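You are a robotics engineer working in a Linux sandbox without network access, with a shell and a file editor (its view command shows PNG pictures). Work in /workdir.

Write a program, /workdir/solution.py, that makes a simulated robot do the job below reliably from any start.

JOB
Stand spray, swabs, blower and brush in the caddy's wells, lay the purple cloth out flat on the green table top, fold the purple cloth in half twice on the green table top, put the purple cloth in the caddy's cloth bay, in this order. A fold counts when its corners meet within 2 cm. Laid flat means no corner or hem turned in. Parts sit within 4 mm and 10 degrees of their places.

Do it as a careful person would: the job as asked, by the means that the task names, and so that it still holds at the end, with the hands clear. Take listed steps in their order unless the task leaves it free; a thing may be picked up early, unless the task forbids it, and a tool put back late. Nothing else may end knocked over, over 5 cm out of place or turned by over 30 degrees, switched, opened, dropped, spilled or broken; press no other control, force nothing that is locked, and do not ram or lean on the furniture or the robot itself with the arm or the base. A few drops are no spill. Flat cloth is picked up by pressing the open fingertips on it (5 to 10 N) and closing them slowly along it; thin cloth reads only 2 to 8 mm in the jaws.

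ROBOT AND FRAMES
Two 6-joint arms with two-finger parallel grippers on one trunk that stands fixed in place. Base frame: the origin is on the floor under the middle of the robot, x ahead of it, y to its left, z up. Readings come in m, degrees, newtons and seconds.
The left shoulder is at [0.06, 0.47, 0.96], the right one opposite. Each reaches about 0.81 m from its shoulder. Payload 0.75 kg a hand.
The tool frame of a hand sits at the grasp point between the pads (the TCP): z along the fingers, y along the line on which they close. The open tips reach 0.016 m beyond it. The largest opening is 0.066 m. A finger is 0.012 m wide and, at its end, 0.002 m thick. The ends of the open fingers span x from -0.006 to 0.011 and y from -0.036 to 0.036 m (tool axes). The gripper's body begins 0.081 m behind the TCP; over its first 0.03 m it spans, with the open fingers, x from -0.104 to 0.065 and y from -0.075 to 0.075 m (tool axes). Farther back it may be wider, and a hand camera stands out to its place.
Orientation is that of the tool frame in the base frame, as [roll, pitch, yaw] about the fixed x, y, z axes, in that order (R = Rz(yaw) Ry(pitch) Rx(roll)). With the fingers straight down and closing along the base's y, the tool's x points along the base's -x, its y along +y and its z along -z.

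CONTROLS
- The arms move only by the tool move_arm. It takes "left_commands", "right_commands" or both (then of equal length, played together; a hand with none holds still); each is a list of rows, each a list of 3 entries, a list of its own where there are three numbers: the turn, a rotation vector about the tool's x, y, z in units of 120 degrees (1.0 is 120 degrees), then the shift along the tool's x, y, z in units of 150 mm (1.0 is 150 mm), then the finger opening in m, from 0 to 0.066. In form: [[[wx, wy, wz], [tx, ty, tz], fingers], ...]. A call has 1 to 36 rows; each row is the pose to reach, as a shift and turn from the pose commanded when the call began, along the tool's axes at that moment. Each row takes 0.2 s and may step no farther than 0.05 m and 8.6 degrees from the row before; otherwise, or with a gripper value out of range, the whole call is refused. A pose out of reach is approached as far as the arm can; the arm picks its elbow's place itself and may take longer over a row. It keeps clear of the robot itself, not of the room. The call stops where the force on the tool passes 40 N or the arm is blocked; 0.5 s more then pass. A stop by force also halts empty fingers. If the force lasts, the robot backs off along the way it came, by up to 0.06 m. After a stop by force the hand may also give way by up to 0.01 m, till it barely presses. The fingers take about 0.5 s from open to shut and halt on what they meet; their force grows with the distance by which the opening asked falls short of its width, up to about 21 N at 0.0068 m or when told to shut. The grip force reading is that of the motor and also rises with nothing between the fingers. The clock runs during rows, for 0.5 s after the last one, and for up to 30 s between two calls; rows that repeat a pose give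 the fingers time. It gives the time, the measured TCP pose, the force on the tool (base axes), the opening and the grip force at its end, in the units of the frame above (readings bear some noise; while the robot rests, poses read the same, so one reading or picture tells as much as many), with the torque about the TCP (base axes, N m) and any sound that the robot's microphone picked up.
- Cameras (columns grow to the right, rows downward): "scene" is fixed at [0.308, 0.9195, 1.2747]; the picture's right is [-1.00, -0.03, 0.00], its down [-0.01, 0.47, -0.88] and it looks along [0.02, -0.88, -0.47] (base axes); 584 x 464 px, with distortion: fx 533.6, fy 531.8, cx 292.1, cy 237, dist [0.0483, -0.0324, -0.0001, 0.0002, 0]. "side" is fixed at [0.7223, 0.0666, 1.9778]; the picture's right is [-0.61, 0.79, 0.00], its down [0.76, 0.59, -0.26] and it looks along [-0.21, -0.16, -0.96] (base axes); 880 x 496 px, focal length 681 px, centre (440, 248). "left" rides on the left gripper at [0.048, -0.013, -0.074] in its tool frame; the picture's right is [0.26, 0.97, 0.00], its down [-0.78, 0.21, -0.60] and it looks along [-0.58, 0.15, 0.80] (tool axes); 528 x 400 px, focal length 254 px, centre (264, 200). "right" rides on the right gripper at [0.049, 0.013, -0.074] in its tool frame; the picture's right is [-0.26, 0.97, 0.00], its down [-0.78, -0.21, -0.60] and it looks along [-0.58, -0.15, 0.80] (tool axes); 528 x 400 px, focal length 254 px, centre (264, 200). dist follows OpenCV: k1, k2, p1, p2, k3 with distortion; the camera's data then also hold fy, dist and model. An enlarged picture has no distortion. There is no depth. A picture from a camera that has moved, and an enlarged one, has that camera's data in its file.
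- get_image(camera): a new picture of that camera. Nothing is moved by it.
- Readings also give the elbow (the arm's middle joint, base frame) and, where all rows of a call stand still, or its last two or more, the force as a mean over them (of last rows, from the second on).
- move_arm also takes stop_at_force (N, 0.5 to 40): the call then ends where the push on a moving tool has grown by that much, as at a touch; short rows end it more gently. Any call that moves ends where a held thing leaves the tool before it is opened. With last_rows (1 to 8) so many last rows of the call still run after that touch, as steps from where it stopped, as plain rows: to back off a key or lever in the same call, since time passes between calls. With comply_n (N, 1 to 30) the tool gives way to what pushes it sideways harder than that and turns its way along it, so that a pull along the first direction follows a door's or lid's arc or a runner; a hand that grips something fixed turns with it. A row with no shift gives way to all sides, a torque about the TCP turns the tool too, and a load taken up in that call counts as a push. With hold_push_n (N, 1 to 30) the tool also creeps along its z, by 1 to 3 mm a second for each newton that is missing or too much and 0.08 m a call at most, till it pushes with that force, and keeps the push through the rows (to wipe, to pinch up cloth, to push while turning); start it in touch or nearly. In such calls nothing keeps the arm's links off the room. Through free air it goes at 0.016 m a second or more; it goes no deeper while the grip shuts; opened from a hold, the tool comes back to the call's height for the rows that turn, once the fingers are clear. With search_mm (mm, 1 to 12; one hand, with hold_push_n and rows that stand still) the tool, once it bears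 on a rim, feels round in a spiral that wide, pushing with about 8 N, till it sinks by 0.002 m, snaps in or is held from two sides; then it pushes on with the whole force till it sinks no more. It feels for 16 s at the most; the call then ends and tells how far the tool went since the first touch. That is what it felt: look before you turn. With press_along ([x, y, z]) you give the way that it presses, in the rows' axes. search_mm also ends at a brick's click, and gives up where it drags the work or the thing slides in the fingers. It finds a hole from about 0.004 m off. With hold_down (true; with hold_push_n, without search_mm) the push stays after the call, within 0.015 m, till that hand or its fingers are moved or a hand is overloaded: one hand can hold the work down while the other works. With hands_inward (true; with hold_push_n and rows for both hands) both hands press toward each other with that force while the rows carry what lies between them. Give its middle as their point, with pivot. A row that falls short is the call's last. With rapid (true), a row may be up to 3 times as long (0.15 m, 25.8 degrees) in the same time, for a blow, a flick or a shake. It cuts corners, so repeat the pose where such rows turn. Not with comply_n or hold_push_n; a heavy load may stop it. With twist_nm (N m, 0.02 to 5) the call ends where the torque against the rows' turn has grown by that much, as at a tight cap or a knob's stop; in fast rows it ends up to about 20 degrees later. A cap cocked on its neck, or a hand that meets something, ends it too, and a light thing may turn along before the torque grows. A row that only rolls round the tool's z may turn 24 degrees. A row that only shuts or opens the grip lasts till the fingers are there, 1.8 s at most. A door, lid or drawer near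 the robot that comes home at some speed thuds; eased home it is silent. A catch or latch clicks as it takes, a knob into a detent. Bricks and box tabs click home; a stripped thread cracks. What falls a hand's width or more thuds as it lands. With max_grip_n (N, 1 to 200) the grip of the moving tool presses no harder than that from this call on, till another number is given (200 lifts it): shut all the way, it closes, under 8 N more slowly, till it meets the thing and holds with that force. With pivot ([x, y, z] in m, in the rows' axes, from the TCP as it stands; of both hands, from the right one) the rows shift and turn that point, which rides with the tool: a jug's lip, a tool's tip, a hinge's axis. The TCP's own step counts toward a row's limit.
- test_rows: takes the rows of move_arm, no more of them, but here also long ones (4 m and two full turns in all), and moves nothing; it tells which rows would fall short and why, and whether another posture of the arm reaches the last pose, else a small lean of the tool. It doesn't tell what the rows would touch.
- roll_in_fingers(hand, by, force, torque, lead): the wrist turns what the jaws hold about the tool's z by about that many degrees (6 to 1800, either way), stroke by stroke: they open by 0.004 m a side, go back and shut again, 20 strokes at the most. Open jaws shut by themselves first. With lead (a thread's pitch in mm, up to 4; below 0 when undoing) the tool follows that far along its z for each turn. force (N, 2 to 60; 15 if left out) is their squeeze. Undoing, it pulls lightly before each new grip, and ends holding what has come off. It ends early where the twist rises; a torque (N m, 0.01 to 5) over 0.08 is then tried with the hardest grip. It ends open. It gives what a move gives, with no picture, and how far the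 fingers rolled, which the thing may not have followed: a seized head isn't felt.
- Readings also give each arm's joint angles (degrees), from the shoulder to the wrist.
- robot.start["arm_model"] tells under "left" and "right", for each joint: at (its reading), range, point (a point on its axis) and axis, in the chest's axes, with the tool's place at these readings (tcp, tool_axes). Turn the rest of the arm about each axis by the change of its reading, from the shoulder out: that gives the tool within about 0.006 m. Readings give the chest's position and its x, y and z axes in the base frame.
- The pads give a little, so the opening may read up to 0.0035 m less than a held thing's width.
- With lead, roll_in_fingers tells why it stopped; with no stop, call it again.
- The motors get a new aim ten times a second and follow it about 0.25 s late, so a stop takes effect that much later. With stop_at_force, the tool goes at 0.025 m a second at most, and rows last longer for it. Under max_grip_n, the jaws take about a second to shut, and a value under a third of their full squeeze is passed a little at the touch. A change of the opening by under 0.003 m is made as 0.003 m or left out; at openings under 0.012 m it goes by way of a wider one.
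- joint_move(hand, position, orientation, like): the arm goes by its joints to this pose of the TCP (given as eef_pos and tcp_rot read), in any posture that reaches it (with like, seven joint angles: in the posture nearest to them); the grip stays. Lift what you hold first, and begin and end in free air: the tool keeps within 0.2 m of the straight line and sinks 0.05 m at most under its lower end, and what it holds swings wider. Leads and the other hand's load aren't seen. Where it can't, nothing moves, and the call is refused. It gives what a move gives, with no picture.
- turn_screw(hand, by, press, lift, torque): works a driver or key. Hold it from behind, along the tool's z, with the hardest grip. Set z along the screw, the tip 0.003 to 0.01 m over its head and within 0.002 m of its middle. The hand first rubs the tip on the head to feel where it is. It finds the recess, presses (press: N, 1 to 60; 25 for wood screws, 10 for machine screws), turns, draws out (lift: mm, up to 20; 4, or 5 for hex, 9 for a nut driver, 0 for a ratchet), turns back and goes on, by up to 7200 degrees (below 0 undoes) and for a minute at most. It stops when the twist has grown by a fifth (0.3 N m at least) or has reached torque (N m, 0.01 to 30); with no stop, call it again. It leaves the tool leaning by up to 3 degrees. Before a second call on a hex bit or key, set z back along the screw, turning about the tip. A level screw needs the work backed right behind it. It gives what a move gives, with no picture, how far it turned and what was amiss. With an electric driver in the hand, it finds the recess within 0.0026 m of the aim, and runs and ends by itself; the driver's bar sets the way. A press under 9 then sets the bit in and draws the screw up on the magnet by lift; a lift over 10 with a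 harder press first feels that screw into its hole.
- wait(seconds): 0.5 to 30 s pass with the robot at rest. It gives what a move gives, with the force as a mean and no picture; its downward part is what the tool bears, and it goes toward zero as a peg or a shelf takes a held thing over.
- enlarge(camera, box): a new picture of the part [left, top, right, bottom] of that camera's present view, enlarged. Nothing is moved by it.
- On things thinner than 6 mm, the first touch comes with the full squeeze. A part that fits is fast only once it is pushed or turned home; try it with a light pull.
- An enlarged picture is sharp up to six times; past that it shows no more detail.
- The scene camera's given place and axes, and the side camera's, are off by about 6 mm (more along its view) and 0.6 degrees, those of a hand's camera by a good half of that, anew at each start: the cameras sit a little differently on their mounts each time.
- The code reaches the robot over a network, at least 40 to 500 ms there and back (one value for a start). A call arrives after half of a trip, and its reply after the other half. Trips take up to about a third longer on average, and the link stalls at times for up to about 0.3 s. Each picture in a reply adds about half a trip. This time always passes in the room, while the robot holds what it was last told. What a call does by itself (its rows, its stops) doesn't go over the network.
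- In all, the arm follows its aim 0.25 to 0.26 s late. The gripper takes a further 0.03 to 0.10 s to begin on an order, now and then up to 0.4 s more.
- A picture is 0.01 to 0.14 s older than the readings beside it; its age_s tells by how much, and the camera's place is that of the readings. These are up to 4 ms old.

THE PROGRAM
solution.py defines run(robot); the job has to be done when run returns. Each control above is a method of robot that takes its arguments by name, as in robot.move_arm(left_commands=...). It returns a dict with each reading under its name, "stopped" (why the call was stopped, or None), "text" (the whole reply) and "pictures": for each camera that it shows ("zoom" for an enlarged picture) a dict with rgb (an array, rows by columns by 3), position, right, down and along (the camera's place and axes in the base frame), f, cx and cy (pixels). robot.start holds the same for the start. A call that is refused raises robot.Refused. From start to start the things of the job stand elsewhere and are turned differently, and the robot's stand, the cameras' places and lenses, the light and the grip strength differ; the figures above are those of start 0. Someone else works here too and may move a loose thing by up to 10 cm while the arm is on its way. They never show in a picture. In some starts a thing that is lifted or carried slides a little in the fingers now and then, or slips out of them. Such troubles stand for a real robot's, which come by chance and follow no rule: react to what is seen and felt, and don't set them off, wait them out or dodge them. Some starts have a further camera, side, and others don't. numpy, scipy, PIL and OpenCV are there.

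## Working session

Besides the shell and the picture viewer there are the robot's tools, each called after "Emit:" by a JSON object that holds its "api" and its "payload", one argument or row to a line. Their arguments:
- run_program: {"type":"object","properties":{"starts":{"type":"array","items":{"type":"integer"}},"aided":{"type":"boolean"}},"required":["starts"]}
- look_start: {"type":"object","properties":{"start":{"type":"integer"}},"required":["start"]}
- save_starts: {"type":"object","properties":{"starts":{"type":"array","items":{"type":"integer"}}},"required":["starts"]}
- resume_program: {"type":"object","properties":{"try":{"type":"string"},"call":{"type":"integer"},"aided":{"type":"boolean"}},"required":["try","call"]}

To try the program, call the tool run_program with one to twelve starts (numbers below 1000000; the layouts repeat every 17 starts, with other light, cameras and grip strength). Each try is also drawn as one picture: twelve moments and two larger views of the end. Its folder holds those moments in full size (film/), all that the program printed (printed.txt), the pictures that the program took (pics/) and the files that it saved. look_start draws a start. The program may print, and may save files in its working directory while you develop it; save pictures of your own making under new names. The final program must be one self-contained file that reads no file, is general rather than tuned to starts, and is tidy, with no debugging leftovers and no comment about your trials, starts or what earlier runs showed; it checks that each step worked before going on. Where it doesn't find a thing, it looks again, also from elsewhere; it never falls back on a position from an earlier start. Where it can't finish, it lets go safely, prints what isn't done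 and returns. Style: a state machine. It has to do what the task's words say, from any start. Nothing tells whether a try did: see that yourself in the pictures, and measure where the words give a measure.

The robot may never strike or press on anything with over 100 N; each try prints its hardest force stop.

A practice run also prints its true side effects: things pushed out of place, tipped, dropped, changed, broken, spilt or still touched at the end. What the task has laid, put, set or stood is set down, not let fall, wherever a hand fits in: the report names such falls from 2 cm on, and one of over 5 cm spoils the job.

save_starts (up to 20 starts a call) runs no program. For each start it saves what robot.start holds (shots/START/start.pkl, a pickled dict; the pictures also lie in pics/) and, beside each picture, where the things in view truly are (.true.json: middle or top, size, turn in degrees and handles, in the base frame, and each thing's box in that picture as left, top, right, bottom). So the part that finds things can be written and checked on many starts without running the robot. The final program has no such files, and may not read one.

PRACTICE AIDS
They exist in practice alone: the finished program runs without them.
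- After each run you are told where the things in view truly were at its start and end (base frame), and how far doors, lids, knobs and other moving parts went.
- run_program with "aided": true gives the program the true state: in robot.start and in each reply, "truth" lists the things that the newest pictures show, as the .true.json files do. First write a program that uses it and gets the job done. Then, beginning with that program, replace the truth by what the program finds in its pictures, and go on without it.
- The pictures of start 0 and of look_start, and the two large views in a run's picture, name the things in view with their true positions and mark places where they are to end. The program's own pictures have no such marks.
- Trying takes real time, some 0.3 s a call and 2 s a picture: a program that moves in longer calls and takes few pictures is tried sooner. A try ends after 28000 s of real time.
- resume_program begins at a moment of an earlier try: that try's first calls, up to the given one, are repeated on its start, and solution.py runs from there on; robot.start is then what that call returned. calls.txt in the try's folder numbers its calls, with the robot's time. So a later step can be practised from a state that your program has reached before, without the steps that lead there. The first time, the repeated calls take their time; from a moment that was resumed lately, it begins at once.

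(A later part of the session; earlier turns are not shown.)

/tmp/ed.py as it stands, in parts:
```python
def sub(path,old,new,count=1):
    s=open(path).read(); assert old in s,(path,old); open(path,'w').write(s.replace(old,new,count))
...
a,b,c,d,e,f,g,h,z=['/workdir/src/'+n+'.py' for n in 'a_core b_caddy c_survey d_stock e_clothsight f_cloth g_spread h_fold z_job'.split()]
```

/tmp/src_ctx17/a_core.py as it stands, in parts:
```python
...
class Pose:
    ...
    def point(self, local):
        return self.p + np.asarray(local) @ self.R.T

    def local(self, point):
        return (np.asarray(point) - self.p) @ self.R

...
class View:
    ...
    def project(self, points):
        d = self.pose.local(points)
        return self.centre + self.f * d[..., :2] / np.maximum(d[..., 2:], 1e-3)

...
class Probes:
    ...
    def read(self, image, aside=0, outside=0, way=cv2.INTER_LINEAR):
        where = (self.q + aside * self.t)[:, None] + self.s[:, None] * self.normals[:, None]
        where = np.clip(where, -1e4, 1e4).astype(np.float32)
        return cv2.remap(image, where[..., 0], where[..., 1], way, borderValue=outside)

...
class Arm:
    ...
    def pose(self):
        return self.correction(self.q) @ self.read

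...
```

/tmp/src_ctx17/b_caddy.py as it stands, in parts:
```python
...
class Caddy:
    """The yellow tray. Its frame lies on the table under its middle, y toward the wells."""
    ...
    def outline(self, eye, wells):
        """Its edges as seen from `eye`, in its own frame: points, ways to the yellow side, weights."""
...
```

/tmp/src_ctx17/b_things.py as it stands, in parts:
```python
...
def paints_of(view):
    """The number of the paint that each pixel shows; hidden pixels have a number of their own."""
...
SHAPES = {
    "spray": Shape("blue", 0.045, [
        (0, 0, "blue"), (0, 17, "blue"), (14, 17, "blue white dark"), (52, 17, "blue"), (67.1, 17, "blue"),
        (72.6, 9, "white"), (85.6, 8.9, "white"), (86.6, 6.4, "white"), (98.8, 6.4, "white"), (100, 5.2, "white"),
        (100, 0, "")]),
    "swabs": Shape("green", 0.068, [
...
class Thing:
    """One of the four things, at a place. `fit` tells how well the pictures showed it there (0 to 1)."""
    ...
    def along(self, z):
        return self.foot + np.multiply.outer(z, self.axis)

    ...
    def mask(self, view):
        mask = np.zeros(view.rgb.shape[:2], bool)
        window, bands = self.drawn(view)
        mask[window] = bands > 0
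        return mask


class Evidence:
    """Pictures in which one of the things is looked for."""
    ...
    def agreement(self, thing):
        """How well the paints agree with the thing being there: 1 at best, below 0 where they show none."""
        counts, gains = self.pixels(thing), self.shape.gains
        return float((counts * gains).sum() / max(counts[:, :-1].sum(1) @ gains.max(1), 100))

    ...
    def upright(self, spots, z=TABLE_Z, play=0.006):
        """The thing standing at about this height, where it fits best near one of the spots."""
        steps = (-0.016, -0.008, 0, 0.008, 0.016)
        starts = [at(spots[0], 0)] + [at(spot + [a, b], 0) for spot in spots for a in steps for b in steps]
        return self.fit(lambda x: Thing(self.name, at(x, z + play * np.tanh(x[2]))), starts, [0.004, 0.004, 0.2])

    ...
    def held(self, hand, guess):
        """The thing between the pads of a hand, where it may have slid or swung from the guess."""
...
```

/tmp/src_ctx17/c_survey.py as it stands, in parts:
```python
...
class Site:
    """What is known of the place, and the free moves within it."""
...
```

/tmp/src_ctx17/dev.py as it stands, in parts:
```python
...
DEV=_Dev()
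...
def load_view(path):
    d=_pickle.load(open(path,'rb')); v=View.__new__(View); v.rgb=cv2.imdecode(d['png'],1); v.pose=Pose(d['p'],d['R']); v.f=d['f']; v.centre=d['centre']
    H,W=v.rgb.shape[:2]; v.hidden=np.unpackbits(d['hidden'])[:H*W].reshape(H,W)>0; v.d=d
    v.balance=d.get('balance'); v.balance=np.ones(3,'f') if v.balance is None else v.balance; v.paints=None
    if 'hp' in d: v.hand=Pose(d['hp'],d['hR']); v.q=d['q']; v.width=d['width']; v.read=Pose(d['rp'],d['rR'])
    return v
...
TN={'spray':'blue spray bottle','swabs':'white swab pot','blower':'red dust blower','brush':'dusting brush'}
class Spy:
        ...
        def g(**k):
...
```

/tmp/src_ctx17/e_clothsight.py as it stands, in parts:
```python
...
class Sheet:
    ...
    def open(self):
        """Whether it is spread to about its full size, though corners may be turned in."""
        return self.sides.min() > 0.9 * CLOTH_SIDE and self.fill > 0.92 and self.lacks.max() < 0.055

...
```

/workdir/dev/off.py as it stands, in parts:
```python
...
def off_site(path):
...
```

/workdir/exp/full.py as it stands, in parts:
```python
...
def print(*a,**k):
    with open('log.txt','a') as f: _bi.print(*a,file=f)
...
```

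```bash
cd /workdir && ls runs/084_start30 | head -100 | tr '\n' ' '; sed -n 415,423p runs/084_start30/calls.txt | cut -c1-400; cat dev/off.py | head -60; cat src/b_things.py
```

```text
calls.txt d000_scan.png d001_scan.png d002_hang.png d003_laid.png d004_unpinched.png d005_scan.png d006_scan.png d007_scan.png d008_hang.png d009_laid.png d010_unpinched.png d011_scan.png d012_scan.png d013_ridge.png d014_up.png d015_down.png d016_scan.png d017_ridge.png d018_up.png d019_down.png d020_scan.png d021_ridge.png d022_up.png d023_down.png d024_scan.png film film.png log.txt pics printed.txt solution.py state.pkl v001_survey.pkl v002_survey.pkl v003_survey.pkl v004_survey.pkl v005_survey.pkl v006_survey.pkl v007_survey.pkl v008_survey.pkl v009_survey.pkl v010_survey.pkl v011_survey.pkl v012_survey.pkl v013_survey.pkl v014_survey.pkl v015_survey.pkl v016_survey.pkl v017_survey.pkl v018_survey.pkl v019_notice.pkl v020_notice.pkl v021_around.pkl v022_around.pkl v023_held.pkl v024_held.pkl v025_held.pkl v026_held.pkl v027_held.pkl v028_held.pkl v029_held.pkl v030_seated.pkl v031_notice.pkl v032_around.pkl v033_around.pkl v034_held.pkl v035_held.pkl v036_held.pkl v037_held.pkl v038_held.pkl v039_held.pkl v040_held.pkl v041_held.pkl v042_seated.pkl v043_notice.pkl v044_around.pkl v045_around.pkl v046_held.pkl v047_held.pkl v048_held.pkl v049_held.pkl v050_held.pkl v051_held.pkl v052_held.pkl v053_seated.pkl v054_notice.pkl v055_around.pkl v056_around.pkl v057_held.pkl v058_held.pkl v059_held.pkl v060_held.pkl v061_held.pkl v062_held.pkl v063_held.pkl v064_seated.pkl v065_scan.pkl v066_scan.pkl v067_scan.pkl 415 780.8 s move_arm
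416 781.0 s get_image
417 782.7 s move_arm
418 782.9 s get_image
419 784.5 s move_arm
420 784.7 s get_image
421 786.2 s move_arm
422 787.9 s move_arm
423 789.4 s move_arm
"""offline helpers: from off import *; site=off_site('runs/X')"""
import sys,glob,pickle,os
sys.path.insert(0,'/workdir')
src='\n\n'.join(open(f).read() for f in sorted(glob.glob('/workdir/src/[a-z]_*.py')))+'\nSTATE=None\n'+open('/workdir/src/dev.py').read()
open('/tmp/off_src.py','w').write(src)
exec(compile(src,'/tmp/off_src.py','exec'))
def off_site(path):
    S=pickle.load(open(path if path.endswith('.pkl') else path+'/state.pkl','rb'))
    for h in HANDS: S['start']['pictures'][h]['rgb']=np.zeros((400,528,3),'u1')
    class _R: start=S['start']
    rig=Rig(_R); site=Site(rig)
    for h,a in rig.arms.items():
        a.errors=S['errors'][h]; site.fingers[h]=np.unpackbits(S['fingers'][h])[:400*528].reshape(400,528)>0
    site.balance=S.get('balance',site.balance); site.caddy=Caddy(*S['caddy']); site.table=Table.__new__(Table); site.table.low,site.table.high=S['table']
    return site
def off_foot(files):
    views=[load_view(f) for f in files]
    rough=Footprint(views[:1],[.45,-.2],.42,cell=.003)
    reach=np.linalg.norm(rough.outline-rough.middle,axis=1).max()+.025
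    return Footprint(views,rough.middle,reach+.02),views
# ------------------------------------------------------------------ the four things

TABLE_TINT = np.array([0.29, 0.40, 0.31])
# red and green share, and brightness beside the table's, once the picture is balanced on the table
PAINTS = {"table": (0.29, 0.40, 0.9), "blue": (0.215, 0.36, 0.95), "red": (0.6, 0.21, 0.6),
          "green": (0.225, 0.48, 0.7), "brown": (0.43, 0.355, 0.55), "white": (0.325, 0.355, 1.15),
          "dark": (0.33, 0.35, 0.3), "yellow": (0.48, 0.4, 1.0), "purple": (0.33, 0.24, 0.8)}
# the same for some of them in shade or glare
ODD_LIGHT = {"brown": (0.385, 0.38, 0.34), "blue": (0.215, 0.365, 0.5), "red": (0.55, 0.245, 0.32),
             "green": (0.245, 0.455, 1.05)}


def paints_of(view):
    """The number of the paint that each pixel shows; hidden pixels have a number of their own."""
    if view.paints is None:
        f = cv2.GaussianBlur(view.rgb.astype(np.float32), (0, 0), 0.7) * view.balance + 0.005
        total = f.sum(2)
        red, green, light = f[..., 0] / total, f[..., 1] / total, np.log(np.maximum(total, 0.25))
        trust = np.clip(total / 0.35, 0, 1) ** 2
        misses = [trust * (((red - r) / 0.028) ** 2 + ((green - g) / 0.02) ** 2) + ((light - np.log(v)) / 0.3) ** 2
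                  for r, g, v in [*PAINTS.values(), *ODD_LIGHT.values()]]
        view.paints = np.uint8([list(PAINTS).index(name) for name in [*PAINTS, *ODD_LIGHT]])[np.argmin(misses, 0)]
    return np.where(view.hidden, np.uint8(len(PAINTS)), view.paints)


class Shape:
    """A body of revolution. Its rings run from the foot up: height and radius in mm, and the paints above."""

    def __init__(self, key, key_z, rings):
        self.key, self.key_z = key, key_z
        self.z, self.r = np.array([ring[:2] for ring in rings], float).T / 1000
        self.paints = [ring[2].split() for ring in rings[:-1]]
        self.plain = np.array([len(paints) < 2 for paints in self.paints])
        self.height = self.z[-1]
        circle = np.c_[direction(np.arange(0, 360, 12)).T, np.zeros(30)]
        self.rings = self.r[:, None, None] * circle + self.z[:, None, None] * UP
        self.levels = np.linspace(0, self.height, 16)
        self.radii = np.array([max(self.radius(z + np.linspace(-0.004, 0.004, 9))) for z in self.levels])
        # by band and paint: whether they match, and what such a pixel counts
        self.matches = np.array([[p in paints for p in [*PAINTS, None]] for paints in self.paints])
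        weights = [1.0 if paints == [key] else 0.6 if key in paints else 0.05 * len(paints) for paints in self.paints]
        against = [-0.4 if p == "dark" else -1.0 for p in PAINTS] + [0.0]
        self.gains = np.r_[[np.zeros(len(against))], np.where(self.matches, 1, against) * np.c_[weights]]

    def radius(self, z):
        return np.interp(z, self.z[1:-1], self.r[1:-1], left=0, right=0)

    def outline(self, eye):
        """Its edges as seen from `eye`, in its own frame: points, tangents, ways onto it, bands."""
        dz, dr, parts = np.diff(self.z), np.diff(self.r), []
        out, facing = norm(eye[:2]), heading(eye)
        level = dz * self.r[:-1] + dr * (eye[2] - self.z[:-1])
        for i in range(len(dz)):
            if dz[i] > 0.002 and abs(level[i]) < dz[i] * out:
                shares = np.arange(0.001, dz[i], 0.002)[:, None] / dz[i]
                for sign in (-1, 1):
                    way = at(direction(facing + sign * np.degrees(np.arccos(level[i] / dz[i] / out))), 0)
                    parts += [(self.r[i] * way + self.z[i] * UP + share * (dr[i] * way + dz[i] * UP),
                               unit(dr[i] * way + dz[i] * UP), -way, i) for share in shares]
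            for angle in np.arange(0, 360, 0.14 / self.r[i]) if i else ():
                way = at(direction(facing + angle), 0)
                below, above = dz[i - 1:i + 1] * out * np.cos(np.radians(angle)) > level[i - 1:i + 1]
                if below != above or (above and self.paints[i - 1] != self.paints[i] and self.plain[i - 1:i + 1].all()):
                    band = i if above and not (below and self.paints[i - 1] == [self.key]) else i - 1
                    onto = unit(dr[band] * way + dz[band] * UP) * (1 if band == i else -1)
                    parts.append((self.r[i] * way + self.z[i] * UP, np.cross(UP, way), onto, band))
        points, tangents, inward, bands = map(np.array, zip(*parts))
        sight = (eye - points) / np.linalg.norm(eye - points, axis=1, keepdims=True)
        ray = points[:, None] + np.arange(0.002, 0.11, 0.002)[:, None] * sight[:, None]
        seen = (np.hypot(ray[..., 0], ray[..., 1]) > self.radius(ray[..., 2]) - 0.0003).all(1)
        return points[seen], tangents[seen], inward[seen], bands[seen]


SHAPES = {
    "spray": Shape("blue", 0.045, [
        (0, 0, "blue"), (0, 17, "blue"), (14, 17, "blue white dark"), (52, 17, "blue"), (67.1, 17, "blue"),
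        (72.6, 9, "white"), (85.6, 8.9, "white"), (86.6, 6.4, "white"), (98.8, 6.4, "white"), (100, 5.2, "white"),
        (100, 0, "")]),
    "swabs": Shape("green", 0.068, [
        (0, 0, "white"), (0, 22.2, "white"), (16, 22.2, "white green"), (58, 22.2, "white"), (63.9, 22.4, "green"),
        (64, 22.8, "green"), (73, 22.8, "green"), (74, 21.8, "green"), (74, 0, "")]),
    "blower": Shape("red", 0.043, [
        (0, 0, "red"), (0, 14, "red"), (19.3, 14.1, "red"), (27.4, 20.9, "red"), (40, 24.3, "red"), (49.8, 24.2, "red"),
        (62.3, 19.9, "red"), (72, 8.8, "dark"), (76.4, 8.7, "dark"), (76.5, 4.4, "dark"), (108, 1.8, "dark"),
        (108, 0, "")]),
    "brush": Shape("brown", 0.027, [
        (0, 0, "brown"), (0, 11, "brown"), (54.6, 11, "brown"), (56.3, 9.5, ""), (74.1, 9.8, "dark"),
        (99.5, 15.3, "dark"), (106, 12.3, "dark"), (106, 0, "")]),
}


def axis_pose(foot, axis):
    """A frame at a thing's foot with z along its axis."""
    axis = unit(axis)
    side = unit(np.cross(np.eye(3)[np.argmin(abs(axis))], axis))
    return Pose(foot, np.c_[side, np.cross(axis, side), axis])


class Thing:
    """One of the four things, at a place. `fit` tells how well the pictures showed it there (0 to 1)."""

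    SURE = 0.2

    def __init__(self, name, foot, axis=UP):
        self.name, self.shape = name, SHAPES[name]
        self.foot, self.axis = np.array(foot, float), unit(axis)
        self.pose = axis_pose(self.foot, self.axis)
        self.fit = 0.0

    def moved(self, motion):
        return Thing(self.name, motion.point(self.foot), motion.R @ self.axis)

    def blended(self, other, share):
        return Thing(self.name, self.foot + share * (other.foot - self.foot), self.axis + share * (other.axis - self.axis))

    def along(self, z):
        return self.foot + np.multiply.outer(z, self.axis)

    @property
    def tilt(self):
        return float(np.degrees(np.arccos(np.clip(self.axis[2], -1, 1))))

    def gap(self, points):
        """The least distance from the points to its surface."""
        local = self.pose.local(points)
        out = np.hypot(local[:, :1], local[:, 1:2]) - self.shape.radii
        over = np.maximum(abs(local[:, 2:] - self.shape.levels) - 0.004, 0)
        return float(np.where(over > 0, np.hypot(np.maximum(out, 0), over), out).min())

    def skin(self):
        ring = np.c_[direction(np.arange(0, 360, 30)).T, np.zeros(12)]
        local = self.shape.radii[::3, None, None] * ring + self.shape.levels[::3, None, None] * UP
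        return self.pose.point(local.reshape(-1, 3))

    def drawn(self, view):
        """Its picture: the slices of the view that it covers, and there the number of each pixel's band (0: none)."""
        shape, size = self.shape, view.rgb.shape[1::-1]
        rings = view.project(self.pose.point(shape.rings))
        low, high = (np.int32(np.clip(end, 0, size)) for end in (rings.min((0, 1)) - 1, rings.max((0, 1)) + 2))
        bands = np.zeros((high - low)[::-1], np.uint8)
        if bands.size:
            rings = np.int32(16 * np.clip(rings - low, -3000, 3000))
            eye = self.pose.local(view.pose.p)[2]
            for i in np.argsort(-abs((shape.z[1:] + shape.z[:-1]) / 2 - eye), kind="stable"):
                cv2.fillConvexPoly(bands, cv2.convexHull(rings[i:i + 2].reshape(-1, 2)), int(i) + 1, shift=4)
        return (slice(low[1], high[1]), slice(low[0], high[0])), bands

    def mask(self, view):
        mask = np.zeros(view.rgb.shape[:2], bool)
        window, bands = self.drawn(view)
        mask[window] = bands > 0
        return mask


class Evidence:
    """Pictures in which one of the things is looked for."""

    def __init__(self, name, views):
        self.name, self.shape, self.views = name, SHAPES[name], views
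        self.paints = [paints_of(view) for view in views]

    def pixels(self, thing):
        """How many pixels of each paint the thing's bands would cover."""
        gains, counts = self.shape.gains, 0
        for view, paints in zip(self.views, self.paints):
            window, bands = thing.drawn(view)
            if bands.size:
                bands[cv2.erode(bands, np.ones((3, 3))) == 0] = 0
            counts += np.bincount((bands * np.uint8(gains.shape[1]) + paints[window]).ravel(), minlength=gains.size)
        return counts.reshape(gains.shape)

    def score(self, thing):
        return float((self.pixels(thing) * self.shape.gains).sum())

    def agreement(self, thing):
        """How well the paints agree with the thing being there: 1 at best, below 0 where they show none."""
        counts, gains = self.pixels(thing), self.shape.gains
        return float((counts * gains).sum() / max(counts[:, :-1].sum(1) @ gains.max(1), 100))

    def sighting(self, k, thing, reach):
        """Finds the thing's edges in one view. Returns their misses as a function, and how many were sought."""
        view = self.views[k]
        local, tangents, inward, bands = self.shape.outline(thing.pose.local(view.pose.p))
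        probes = Probes(view, thing.pose.point(local), tangents @ thing.pose.R.T, inward @ thing.pose.R.T, reach)
        strength = np.linalg.norm(probes.slope(np.sqrt(view.rgb * view.balance + np.float32(0.02))), axis=2)
        paints = probes.read(self.paints[k], outside=len(PAINTS), way=cv2.INTER_NEAREST)
        match = ndimage.uniform_filter1d(np.float32(self.shape.matches[bands[:, None], paints]), 4, axis=1)
        within = np.roll(match, -4, 1)
        found, pixels = probes.edges(strength, 0.008, (0.1 + within) * (1.3 - np.roll(match, 4, 1)))
        found &= within[:, len(probes.s) // 2:].max(1) > 0.3
        local, pixels, normals, was = local[found], pixels[found], probes.normals[found], thing.pose

        def misses(other):
            points = other.foot + local @ was.R.T @ turn(np.cross(was.R[:, 2], other.axis)).T
            return ((view.project(points) - pixels) * normals).sum(1)

        return misses, probes.free.sum()

    def polish(self, make, x, spread):
        """Lets the edges pull make(x) into place. Returns the thing, and how well it then fits."""
        for reach in (9, 6, 4, 2.5, 1.5):
            sightings, was = [self.sighting(k, make(x), reach) for k in range(len(self.views))], x
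            x = least_squares(lambda y: np.concatenate([m(make(y)) for m, _ in sightings] + [(y - was) / spread]), x,
                              loss="cauchy", f_scale=reach / 3, x_scale=spread, max_nfev=8).x
        thing = make(x)
        support = sum(np.exp(-misses(thing) ** 2).sum() for misses, _ in sightings)
        thing.fit = support / max(sum(count for _, count in sightings), 30) * max(self.agreement(thing), 0)
        return thing

    def fit(self, make, starts, spread, keep=4):
        """The best of the things make(x), searched from the first start and those that suit the paints best."""
        starts = np.array(starts, float)
        scores = np.array([self.score(make(x)) for x in starts])
        tried = [i for i in {0, *np.argsort(-scores)[:keep]} if scores[i] > 20]
        return max((self.polish(make, starts[i], np.array(spread)) for i in tried),
                   key=lambda thing: thing.fit, default=make(starts[0]))

    def spots(self, z, table):
        """Where the larger patches of the thing's own paint lie, if they are at this height."""
        spots = []
        for view, paints in zip(self.views, self.paints):
            mask = ndimage.binary_opening(paints == list(PAINTS).index(self.shape.key), np.ones((3, 3)))
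            _, _, stats, middles = cv2.connectedComponentsWithStats(np.uint8(mask))
            places = [view.on_plane(middles[1 + i], z)[:2] for i in np.argsort(-stats[1:, cv2.CC_STAT_AREA])]
            spots += [place for place in places if table.inset(place) > -0.01][:5]
        return spots

    def upright(self, spots, z=TABLE_Z, play=0.006):
        """The thing standing at about this height, where it fits best near one of the spots."""
        steps = (-0.016, -0.008, 0, 0.008, 0.016)
        starts = [at(spots[0], 0)] + [at(spot + [a, b], 0) for spot in spots for a in steps for b in steps]
        return self.fit(lambda x: Thing(self.name, at(x, z + play * np.tanh(x[2]))), starts, [0.004, 0.004, 0.2])

    def standing(self, table, guess=None):
        """The thing upright, at the guess or elsewhere on the table; None if it does not show so."""
        spots = ([] if guess is None else [guess[:2]]) + self.spots(TABLE_Z + self.shape.key_z, table)
        thing = self.upright(spots, play=0.0) if spots else None
        return thing if thing and thing.fit > Thing.SURE else None

    def again(self, thing):
        """The thing where it was thought to be, more exactly; None if it does not show there."""
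        found = self.upright([thing.foot[:2]]) if thing.tilt < 1 else self.loose(thing)
        near = norm(found.along(0.04) - thing.along(0.04)) < 0.014
        return found if near and found.fit > 0.6 * Thing.SURE and found.axis @ thing.axis > 0.94 else None

    def lying(self, table):
        """The thing on its side; None if it does not show so."""
        z = TABLE_Z + self.shape.radii[6]

        def make(x):
            axis = at(direction(x[2]), 0)
            return Thing(self.name, at(x, z) - self.shape.key_z * axis, axis)

        starts = [(*spot, yaw) for spot in self.spots(z, table) for yaw in range(0, 360, 10)]
        thing = self.loose(self.fit(make, starts, [0.004, 0.004, 5])) if starts else None
        return thing if thing and thing.fit > Thing.SURE and 68 < thing.tilt < 116 else None

    def loose(self, guess):
        """The thing near the guess, free to shift and lean."""
        def make(x):
            foot, top = guess.pose.point([x[:3], [x[3], x[4], x[2] + self.shape.height]])
            return Thing(self.name, foot, top - foot)

        return self.fit(make, [np.zeros(5)], [0.003] * 5)

    def held(self, hand, guess):
        """The thing between the pads of a hand, where it may have slid or swung from the guess."""
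        foot, axis = hand.local(guess.foot), guess.axis @ hand.R

        def make(x):
            pitch = turn([x[4], x[2], 0])
            return Thing(self.name, pitch @ (foot + x[0] * axis + [x[1], x[3], 0]), pitch @ axis).moved(hand)

        starts = [(a, b, c, 0, 0) for a in np.arange(-0.036, 0.013, 0.004) for b in (-0.004, 0, 0.004)
                  for c in np.arange(-0.48, 0.5, 0.08)]
        return self.fit(make, [np.zeros(5)] + starts, [0.002, 0.001, 0.03, 0.0003, 0.004])
```

```bash
cd /workdir && grep -n "" runs/084_start21/log.txt | sed -n 1,110p | cut -c1-170
```

```text
1:VARIANT 0.032 0.03
2:survey  call 0 t 0 real 0.0
3:calib 16 16 [0.5    0.1981 0.0176]
4:calib miss [0.1228 0.1351 0.2597 0.2562 0.2487 0.1725 0.2256 0.1901 0.1957 0.1869 0.2334 0.3087 0.205  0.2264 0.2641 0.3039]
5:table [ 0.28 -0.64] [0.808 0.436]
6:   notice spray 0.57 [2 0 0] | swabs 0.49 [0 1 0] | brush 0.55 [1 0 0]
7:   notice spray 0.51 [2 0 0] | swabs 0.46 [0 0 0] | brush 0.39 [1 0 0]
8:   notice swabs 0.47 [0 0 0] | blower 0.72 [ 1 -2  0]
9:next_thing  call 45 t 59.5 real 2.2
10:pick spray call 45 t 59.5 real 2.2
11:   grasp left yaw -7 lean 10
12:   notice spray 0.62 [1 0 0]
13:   around (np.float64(0.46), array([-3.3,  1.4, -4.6]))
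14:   around (np.float64(0.46), array([ 1.8,  1.2, -0.6]))
15:   held 0.54 2 [ 3.2  0.  -0.9] [-0.154 -0.003 -0.988] 0.0324
16:   held 0.58 3 [ 3.2  0.  -1. ] [-0.151 -0.004 -0.989] 0.0324
17:   held 0.59 4 [ 3.3  0.  -1. ] [-0.15  -0.004 -0.989] 0.0324
18:seat spray call 57 t 73.1 real 2.6
19:   held 0.57 5 [ 3.3  0.  -1. ] [-0.148 -0.004 -0.989] 0.0324
20:   held 0.72 6 [ 3.3 -0.  -1. ] [-0.148 -0.004 -0.989] 0.0324
21:   seat 0 [-4.1  0.6 29. ] 1.1 true [-4  1 29] 2
22:   held 0.66 7 [ 3.4 -0.  -1. ] [-0.149 -0.004 -0.989] 0.0324
23:   seat 0 [ 2.5 -0.3  5.8] 1.1 true [ 3 -1  6] 2
24:   held 0.68 8 [ 3.4 -0.  -1. ] [-0.149 -0.004 -0.989] 0.0324
25:   seat 0 [ 4.  -1.5  6. ] 0.6 true [ 4 -2  6] 1
26:   held 0.68 9 [ 3.5 -0.  -1. ] [-0.149 -0.003 -0.989] 0.0324
27:   seat 0 [-1.2  1.4  2.2] 0.8 true [-1  2  2] 1
28:   held 0.67 10 [ 3.5 -0.1 -1.1] [-0.149 -0.003 -0.989] 0.0324
29:   seat 0 [0.6 0.3 6.6] 0.8 true [ 1 -1  6] 1
30:   pressed 24.1 -17.5 true [  1  -1 -18] 1
31:check_seat spray call 73 t 95.8 real 3.3
32:   seated? 0.7 [ 0.3 -0.1  1. ] 0.0 true [  0  -1 -18] 0
33:next_thing spray call 74 t 95.8 real 3.3
34:pick swabs call 74 t 95.8 real 3.3
35:   grasp left yaw -20 lean 10
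36:   notice swabs 0.38 [ 2 -2  0] | blower 0.73 [ 4 -4  0] | brush 0.65 [ 2 -1  0]
37:   around None
38:seek swabs call 79 t 104.4 real 3.6
39:   notice swabs 0.40 [ 1 -2  0] | brush 0.51 [ 1 -1  0]
40:   seek [(np.float64(0.4), 0)] [(np.float64(0.37), 0)]
41:pick swabs call 83 t 110.2 real 3.8
42:   grasp left yaw 13 lean 20
43:   notice swabs 0.45 [ 1 -3  0] | brush 0.79 [ 3 -1  0]
44:   around (np.float64(0.18), array([-1.8, -3.5,  0.7]))
45:   around (np.float64(0.15), array([-0.4, -3.6, -4.7]))
46:   around None
47:seek swabs call 92 t 120.8 real 4.0
48:   notice swabs 0.48 [ 1 -2  0] | brush 0.51 [ 2 -2  0]
49:   seek [(np.float64(0.48), 0), (np.float64(0.29), 109)] [(np.float64(0.38), 0)]
50:pick swabs call 96 t 127.1 real 4.2
51:   grasp left yaw 13 lean 20
52:   notice swabs 0.40 [ 1 -3  0] | brush 0.68 [ 3 -1  0]
53:   around (np.float64(0.17), array([-2.6, -3.7, -2. ]))
54:   around (np.float64(0.17), array([ 1.5, -2.1, -2.4]))
55:   held 0.16 1 [2.7 1.5 7.6] [-0.534  0.059 -0.844] 0.042
56:   held 0.18 2 [2.9 1.3 7.4] [-0.536  0.062 -0.842] 0.042
57:   held 0.19 3 [3.2 1.2 8. ] [-0.552  0.066 -0.831] 0.042
58:seat swabs call 108 t 140.4 real 4.6
59:set_aside swabs call 108 t 140.4 real 4.6
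60:   held 0.2 4 [3.2 1.2 8.4] [-0.561  0.068 -0.825] 0.042
61:   held 0.18 5 [3.2 1.3 8.7] [-0.567  0.069 -0.821] 0.042
62:   held 0.18 6 [3.1 1.3 9. ] [-0.571  0.069 -0.818] 0.042
63:seek swabs call 119 t 160.3 real 5.2
64:   notice swabs 0.37 [ 1 -2  0] | brush 0.40 [ 2 -2  0]
65:   seek [(np.float64(0.37), 0), (np.float64(0.25), 108)] [(np.float64(0.43), 0)]
66:pick swabs call 123 t 166.2 real 5.4
67:   grasp left yaw 31 lean 20
68:   notice swabs 0.43 [ 1 -2  0] | brush 0.56 [ 2 -1  0]
69:   around (np.float64(0.18), array([-5.3,  4.7,  2.5]))
70:   around (np.float64(0.17), array([ 1.4, -1. , -4.4]))
71:   held 0.13 1 [2.4 1.  3. ] [-0.546  0.052 -0.836] 0.042
72:   held 0.19 2 [2.  1.2 3.6] [-0.546  0.05  -0.836] 0.042
73:   held 0.18 3 [1.9 1.3 3.3] [-0.538  0.049 -0.842] 0.042
74:seat swabs call 135 t 179.1 real 5.9
75:set_aside swabs call 135 t 179.1 real 5.9
76:   held 0.15 4 [2.  1.1 3.3] [-0.541  0.052 -0.839] 0.042
77:   held 0.14 5 [2.2 0.9 3.2] [-0.545  0.053 -0.837] 0.042
78:   held 0.15 6 [2.3 0.8 3.3] [-0.546  0.055 -0.836] 0.042
79:seek swabs call 146 t 198.0 real 6.5
80:   notice swabs 0.40 [ 1 -1  0] | brush 0.52 [ 1 -1  0]
81:   seek [(np.float64(0.4), 0), (np.float64(0.28), 111)] [(np.float64(0.49), 0)]
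82:pick swabs call 150 t 204.2 real 6.7
83:   grasp left yaw 32 lean 20
84:   notice swabs 0.49 [ 1 -2  0] | brush 0.52 [ 2 -1  0]
85:   around (np.float64(0.16), array([ 0.9, -0.7, -1.6]))
86:   held 0.14 1 [-0.6  1.  11.7] [-0.588  0.053 -0.807] 0.0425
87:   held 0.19 2 [-0.6  1.  11.2] [-0.579  0.051 -0.814] 0.0425
88:   held 0.21 3 [-0.8  1.1 11.5] [-0.581  0.051 -0.812] 0.0425
89:seat swabs call 160 t 215.5 real 7.1
90:set_aside swabs call 160 t 215.5 real 7.1
91:   held 0.17 4 [-0.8  1.1 11.5] [-0.581  0.051 -0.812] 0.0425
92:   held 0.15 5 [-0.3  0.7 11.1] [-0.586  0.052 -0.809] 0.0425
93:   held 0.14 6 [-0.3  0.6 11.5] [-0.589  0.053 -0.806] 0.0425
94:seek swabs call 171 t 234.9 real 7.6
95:   notice swabs 0.48 [ 1 -2  0] | brush 0.47 [ 2 -2  0]
96:   seek [(np.float64(0.48), 0), (np.float64(0.35), 102)] [(np.float64(0.57), 0)]
97:pick swabs call 175 t 241.0 real 7.8
98:   grasp left yaw 31 lean 20
99:   notice swabs 0.54 [ 2 -3  0] | brush 0.58 [ 3 -1  0]
100:   around (np.float64(0.21), array([-2.6,  0.2, -1. ]))
101:   around None
102:seek swabs call 182 t 249.7 real 8.1
103:   notice swabs 0.49 [ 1 -2  0] | brush 0.45 [ 1 -2  0]
104:   seek [(np.float64(0.49), 0), (np.float64(0.31), 110)] [(np.float64(0.6), 0)]
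105:pick swabs call 186 t 256.3 real 8.3
106:   grasp left yaw 32 lean 20
107:   notice swabs 0.50 [ 2 -3  0] | brush 0.56 [ 3 -1  0]
108:   around (np.float64(0.17), array([ 0.4,  1.8, -2.1]))
109:   held 0.11 2 [ 1.7  0.1 -4.1] [-0.334 -0.003 -0.943] 0.042
110:   held 0.19 1 [2.3 0.8 7.6] [-0.569  0.05  -0.821] 0.042
```

```bash
cd /workdir && cat > dev/t_held21.py <<'E'
import sys; sys.path.insert(0,'/workdir/dev')
from off import *
run=sys.argv[1]; name=sys.argv[2]; ims=[]
COL=np.array([(90,140,90),(0,0,255),(255,0,0),(0,255,0),(150,90,30),(255,255,255),(30,30,30),(255,255,0),(160,0,200),(128,128,128)],'u1')
for n in sys.argv[3:]:
    f=glob.glob('/workdir/runs/%s/v%s_*.pkl'%(run,n))[0]; v=load_view(f); print(f,v.balance)
    im=v.rgb.copy(); p=COL[paints_of(v)]
    if 'thing' in v.d:
        t=Thing(*v.d['thing']); c=cv2.findContours(np.uint8(t.mask(v)),cv2.RETR_EXTERNAL,cv2.CHAIN_APPROX_NONE)[0]; cv2.drawContours(im,c,-1,(255,0,0),1)
    ims.append(np.concatenate([im,p],0))
cv2.imwrite('/workdir/dev/m.png',np.concatenate(ims,1)[...,::-1])
E
ls runs/084_start21 | grep -E "around|held" | sed -n 8,20p | tr '\n' ' '; python dev/t_held21.py 084_start21 swabs $(ls runs/084_start21 | grep -E "around|held" | sed -n 11,20p | cut -c2-4 | sed -n '1p;5p;7p')
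```

```text
v030_held.pkl v031_held.pkl v032_held.pkl v033_held.pkl v036_around.pkl v040_around.pkl v041_around.pkl v042_around.pkl v046_around.pkl v047_around.pkl v048_held.pkl v049_held.pkl v050_held.pkl /workdir/runs/084_start21/v033_held.pkl [0.0029 0.003  0.0027]
/workdir/runs/084_start21/v042_around.pkl [0.0029 0.003  0.0027]
/workdir/runs/084_start21/v047_around.pkl [0.0029 0.003  0.0027]
```

View /workdir/dev/m.png

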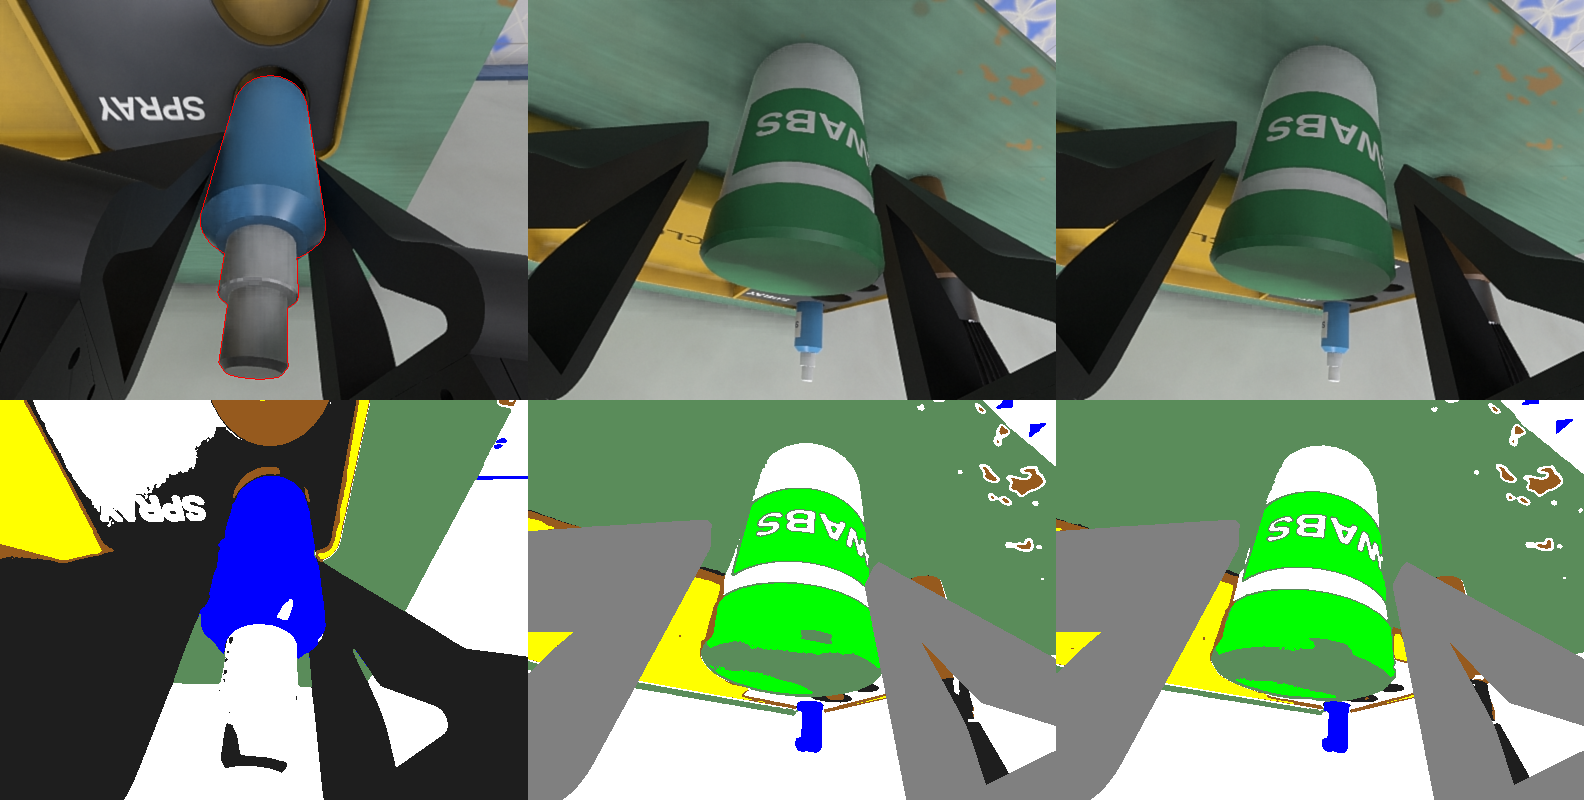

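```bash
cd /workdir && cat > dev/t_held22.py <<'E'
import sys; sys.path.insert(0,'/workdir/dev')
from off import *
def truth(site,v,name):
    t=v.d['truth'].get(TN[name]); DEV.truth=v.d['truth']; return t
for run in sys.argv[2:]:
  site=off_site('/workdir/runs/'+run); name=sys.argv[1]; out=[]
  for f in sorted(glob.glob('/workdir/runs/%s/v*_held.pkl'%run)):
    v=load_view(f)
    if v.d['thing'][0]!=name: continue
    old=Thing(*v.d['thing']); t=truth(site,v,name)
    E=Evidence(name,[v]); new=E.held(v.hand,Thing(name,DEV.mine(site,t['centre'])-[0,0,SHAPES[name].height/2]))
    out.append('%s old tilt %.0f new tilt %.0f fit %.2f agr %.2f true %s err %s'%(f[-13:-9],old.tilt,new.tilt,new.fit,E.agreement(new),t['tilt'],((new.along(SHAPES[name].height/2)-DEV.mine(site,t['centre']))*1e3).round()))
    if len(out)>=int(os.environ.get('N',4)): break
  print(run); print('\n'.join(out))
E
N=8 python dev/t_held22.py swabs 084_start21; python dev/t_held21.py 084_start21 swabs 048 049 050
```

```text
/workdir/runs/084_start21/v048_held.pkl [0.0029 0.003  0.0027]
/workdir/runs/084_start21/v049_held.pkl [0.0029 0.003  0.0027]
/workdir/runs/084_start21/v050_held.pkl [0.0029 0.003  0.0027]Traceback (most recent call last):
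  File "/workdir/dev/t_held22.py", line 6, in <module>
    site=off_site('/workdir/runs/'+run); name=sys.argv[1]; out=[]
  File "/workdir/dev/off.py", line 8, in off_site
    S=pickle.load(open(path if path.endswith('.pkl') else path+'/state.pkl','rb'))
                  ~~~~^^^^^^^^^^^^^^^^^^^^^^^^^^^^^^^^^^^^^^^^^^^^^^^^^^^^^^^^^^^
FileNotFoundError: [Errno 2] No such file or directory: '/workdir/runs/084_start21/state.pkl'
```

View /workdir/dev/m.png

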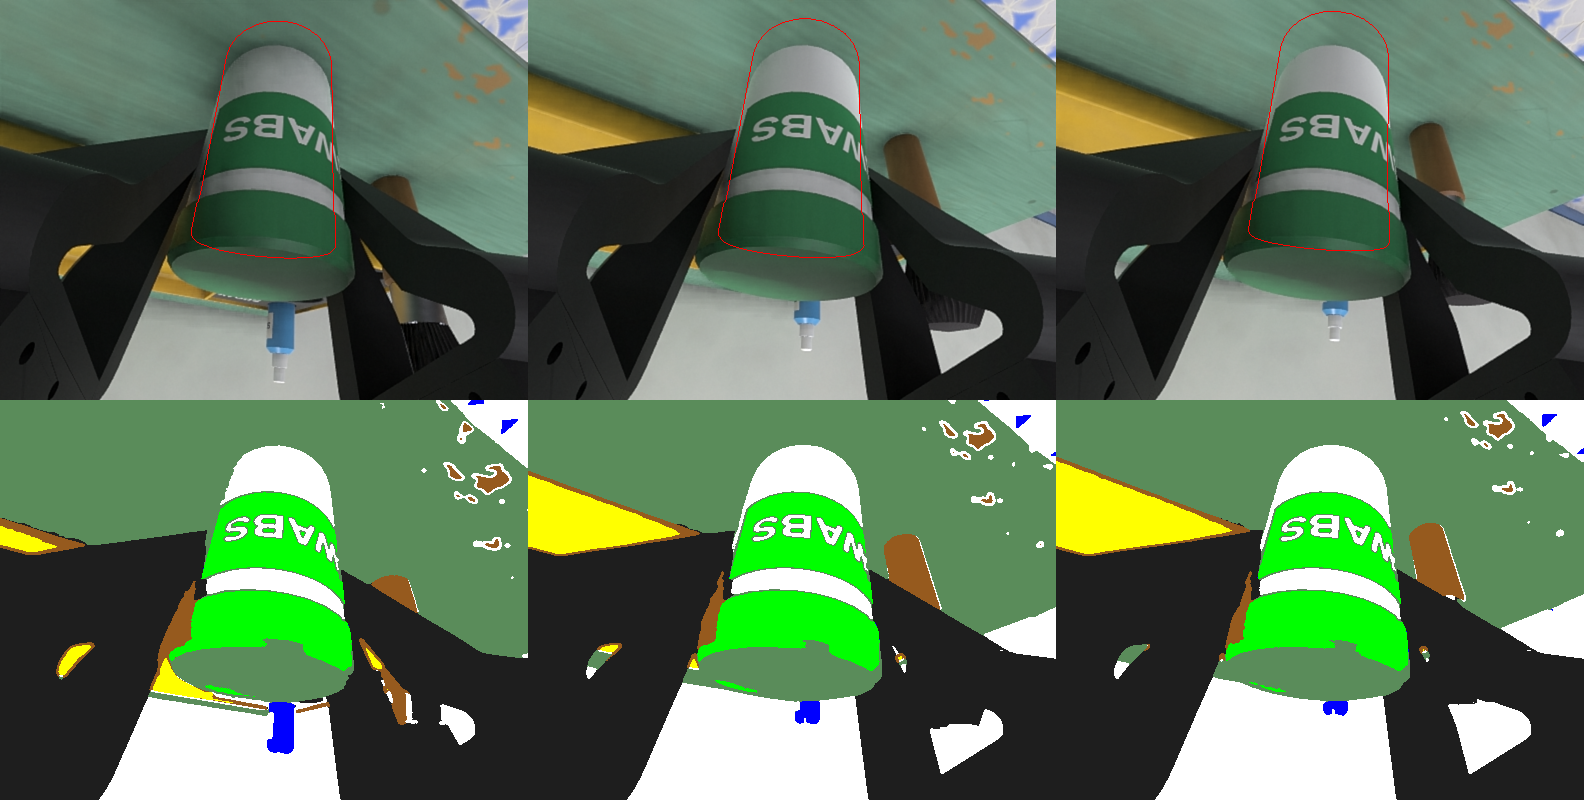

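```bash
cd /workdir && cat /tmp/ed.py | head -20; python - <<'E'
exec(open('/tmp/ed.py').read())
sub('src/b_things.py','''        self.gains = np.r_[[np.zeros(len(against))], np.where(self.matches, 1, against) * np.c_[weights]]
''','''        self.gains = np.r_[[np.zeros(len(against))], np.where(self.matches, 1, against) * np.c_[weights]]
        self.gains[-1, 0] = 0.0     # in glare, a level top can look like the table
''')
sub('dev/t_held22.py',"site=off_site('/workdir/runs/'+run); name","site=Site.__new__(Site); name")
sub('dev/t_held22.py',"    old=Thing(","    site.caddy=Caddy(*v.d['caddy']); old=Thing(")
E
N=8 python dev/t_held22.py swabs 084_start21;  N=2 python dev/t_held22.py swabs $(cd runs; ls -d 084_start*)
```

```text
def sub(path,old,new,count=1):
    s=open(path).read(); assert old in s,(path,old); open(path,'w').write(s.replace(old,new,count))
def cut(path,start,end,new):
    s=open(path).read(); i=s.index(start); j=s.index(end,i) if end else len(s); open(path,'w').write(s[:i]+new+s[j:])
a,b,c,d,e,f,g,h,z=['/workdir/src/'+n+'.py' for n in 'a_core b_caddy c_survey d_stock e_clothsight f_cloth g_spread h_fold z_job'.split()]
084_start21
v048 old tilt 13 new tilt 0 fit 0.22 agr 0.64 true 0 err [ 5. -1. -3.]
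v049 old tilt 13 new tilt 2 fit 0.23 agr 0.57 true 1 err [ 3. -2.  0.]
v050 old tilt 17 new tilt 2 fit 0.24 agr 0.58 true 1 err [ 2. -2.  1.]
v051 old tilt 3 new tilt 13 fit 0.20 agr 0.67 true 13 err [ 7. -2. -2.]
v052 old tilt 1 new tilt 12 fit 0.20 agr 0.74 true 15 err [ 9. -2. -5.]
v053 old tilt 1 new tilt 15 fit 0.22 agr 0.67 true 15 err [ 8. -2. -2.]
v059 old tilt 13 new tilt 0 fit 0.17 agr 0.66 true 0 err [ 4. -0. -3.]
v060 old tilt 13 new tilt 3 fit 0.22 agr 0.57 true 2 err [ 2. -2.  1.]
084_start17
v035 old tilt 2 new tilt 2 fit 0.40 agr 0.93 true 0 err [-1. -1. -0.]
v036 old tilt 1 new tilt 1 fit 0.44 agr 0.93 true 1 err [-1. -1. -1.]
084_start18
v031 old tilt 1 new tilt 1 fit 0.49 agr 0.93 true 0 err [-3.  0. -4.]
v032 old tilt 0 new tilt 0 fit 0.48 agr 0.93 true 1 err [-2.  0. -3.]
084_start19
v037 old tilt 1 new tilt 1 fit 0.52 agr 0.95 true 0 err [ 1. -2.  0.]
v038 old tilt 0 new tilt 0 fit 0.57 agr 0.96 true 2 err [ 1. -2.  0.]
084_start20
v032 old tilt 1 new tilt 1 fit 0.45 agr 0.94 true 0 err [ 2. -2. -0.]
v033 old tilt 1 new tilt 1 fit 0.44 agr 0.94 true 2 err [ 1. -3. -0.]
084_start21
v048 old tilt 13 new tilt 0 fit 0.22 agr 0.64 true 0 err [ 5. -1. -3.]
v049 old tilt 13 new tilt 2 fit 0.23 agr 0.57 true 1 err [ 3. -2.  0.]
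084_start22
v036 old tilt 1 new tilt 2 fit 0.31 agr 0.73 true 0 err [ 0. -2. -1.]
v037 old tilt 0 new tilt 0 fit 0.33 agr 0.74 true 2 err [ 0. -2. -1.]
084_start23
v035 old tilt 2 new tilt 2 fit 0.45 agr 0.92 true 0 err [ 1. -1. -1.]
v036 old tilt 0 new tilt 0 fit 0.50 agr 0.93 true 2 err [ 1. -1. -1.]
084_start25
v039 old tilt 1 new tilt 1 fit 0.49 agr 0.90 true 0 err [ 1.  1. -3.]
v040 old tilt 1 new tilt 1 fit 0.50 agr 0.90 true 1 err [ 0.  0. -3.]
084_start27
v036 old tilt 1 new tilt 1 fit 0.48 agr 0.93 true 0 err [ 1. -1. -1.]
v037 old tilt 1 new tilt 1 fit 0.47 agr 0.94 true 1 err [-0. -1. -1.]
084_start29
v037 old tilt 2 new tilt 2 fit 0.46 agr 0.90 true 0 err [ 0. -2. -0.]
v038 old tilt 1 new tilt 1 fit 0.43 agr 0.89 true 1 err [ 0. -2.  0.]
084_start30
v034 old tilt 1 new tilt 1 fit 0.41 agr 0.89 true 0 err [-0. -0. -0.]
v035 old tilt 0 new tilt 0 fit 0.42 agr 0.90 true 1 err [-0. -1. -1.]
084_start31
v035 old tilt 2 new tilt 2 fit 0.23 agr 0.87 true 0 err [ 1.  1. -2.]
v036 old tilt 3 new tilt 3 fit 0.26 agr 0.88 true 2 err [ 1.  1. -2.]
```

```bash
cd /workdir && cat > dev/t_held23.py <<'E'
import sys; sys.path.insert(0,'/workdir/dev')
from off import *
ims=[]
for a in sys.argv[2:]:
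    run,n=a.split(':'); name=sys.argv[1]
    f=glob.glob('/workdir/runs/%s/v%s_*.pkl'%(run,n))[0]; v=load_view(f); site=Site.__new__(Site); site.caddy=Caddy(*v.d['caddy']); DEV.truth=v.d['truth']; t=DEV.truth[TN[name]]
    E=Evidence(name,[v]); g=Thing(name,DEV.mine(site,t['centre'])-[0,0,SHAPES[name].height/2])
    new=E.held(v.hand,g) if 'held' in f else E.upright([g.foot[:2]],g.foot[2])
    print(a,v.f,'fit %.2f agr %.2f'%(new.fit,E.agreement(new)),'at truth agr %.2f'%E.agreement(g),(new.foot-g.foot).round(4))
    im=cv2.resize(v.rgb,None,fx=2,fy=2,interpolation=cv2.INTER_CUBIC)
    for th,col in((new,(255,0,0)),(g,(0,0,255)))[:1 if 'held' in f else 2]:
      for p in v.project(th.pose.point(th.shape.outline(th.pose.local(v.pose.p))[0])): cv2.circle(im,tuple(np.int32(p*2+1)),1,col,-1)
    c=np.int32(np.clip(v.project(g.along(.045))*2,[260,300],[1056-260,800-300])); ims.append(im[c[1]-300:c[1]+300,c[0]-260:c[0]+260])
cv2.imwrite('/workdir/dev/m.png',np.concatenate(ims,1)[...,::-1])
E
python dev/t_held23.py swabs 084_start21:049 084_start31:035 084_start19:037
```

```text
084_start21:049 254.1 fit 0.23 agr 0.57 at truth agr 0.51 [ 0.0034 -0.0013  0.0005]
084_start31:035 254.1 fit 0.23 agr 0.87 at truth agr 0.80 [ 0.0026  0.001  -0.0017]
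084_start19:037 254.1 fit 0.52 agr 0.95 at truth agr 0.87 [ 0.0021 -0.0027  0.    ]
```

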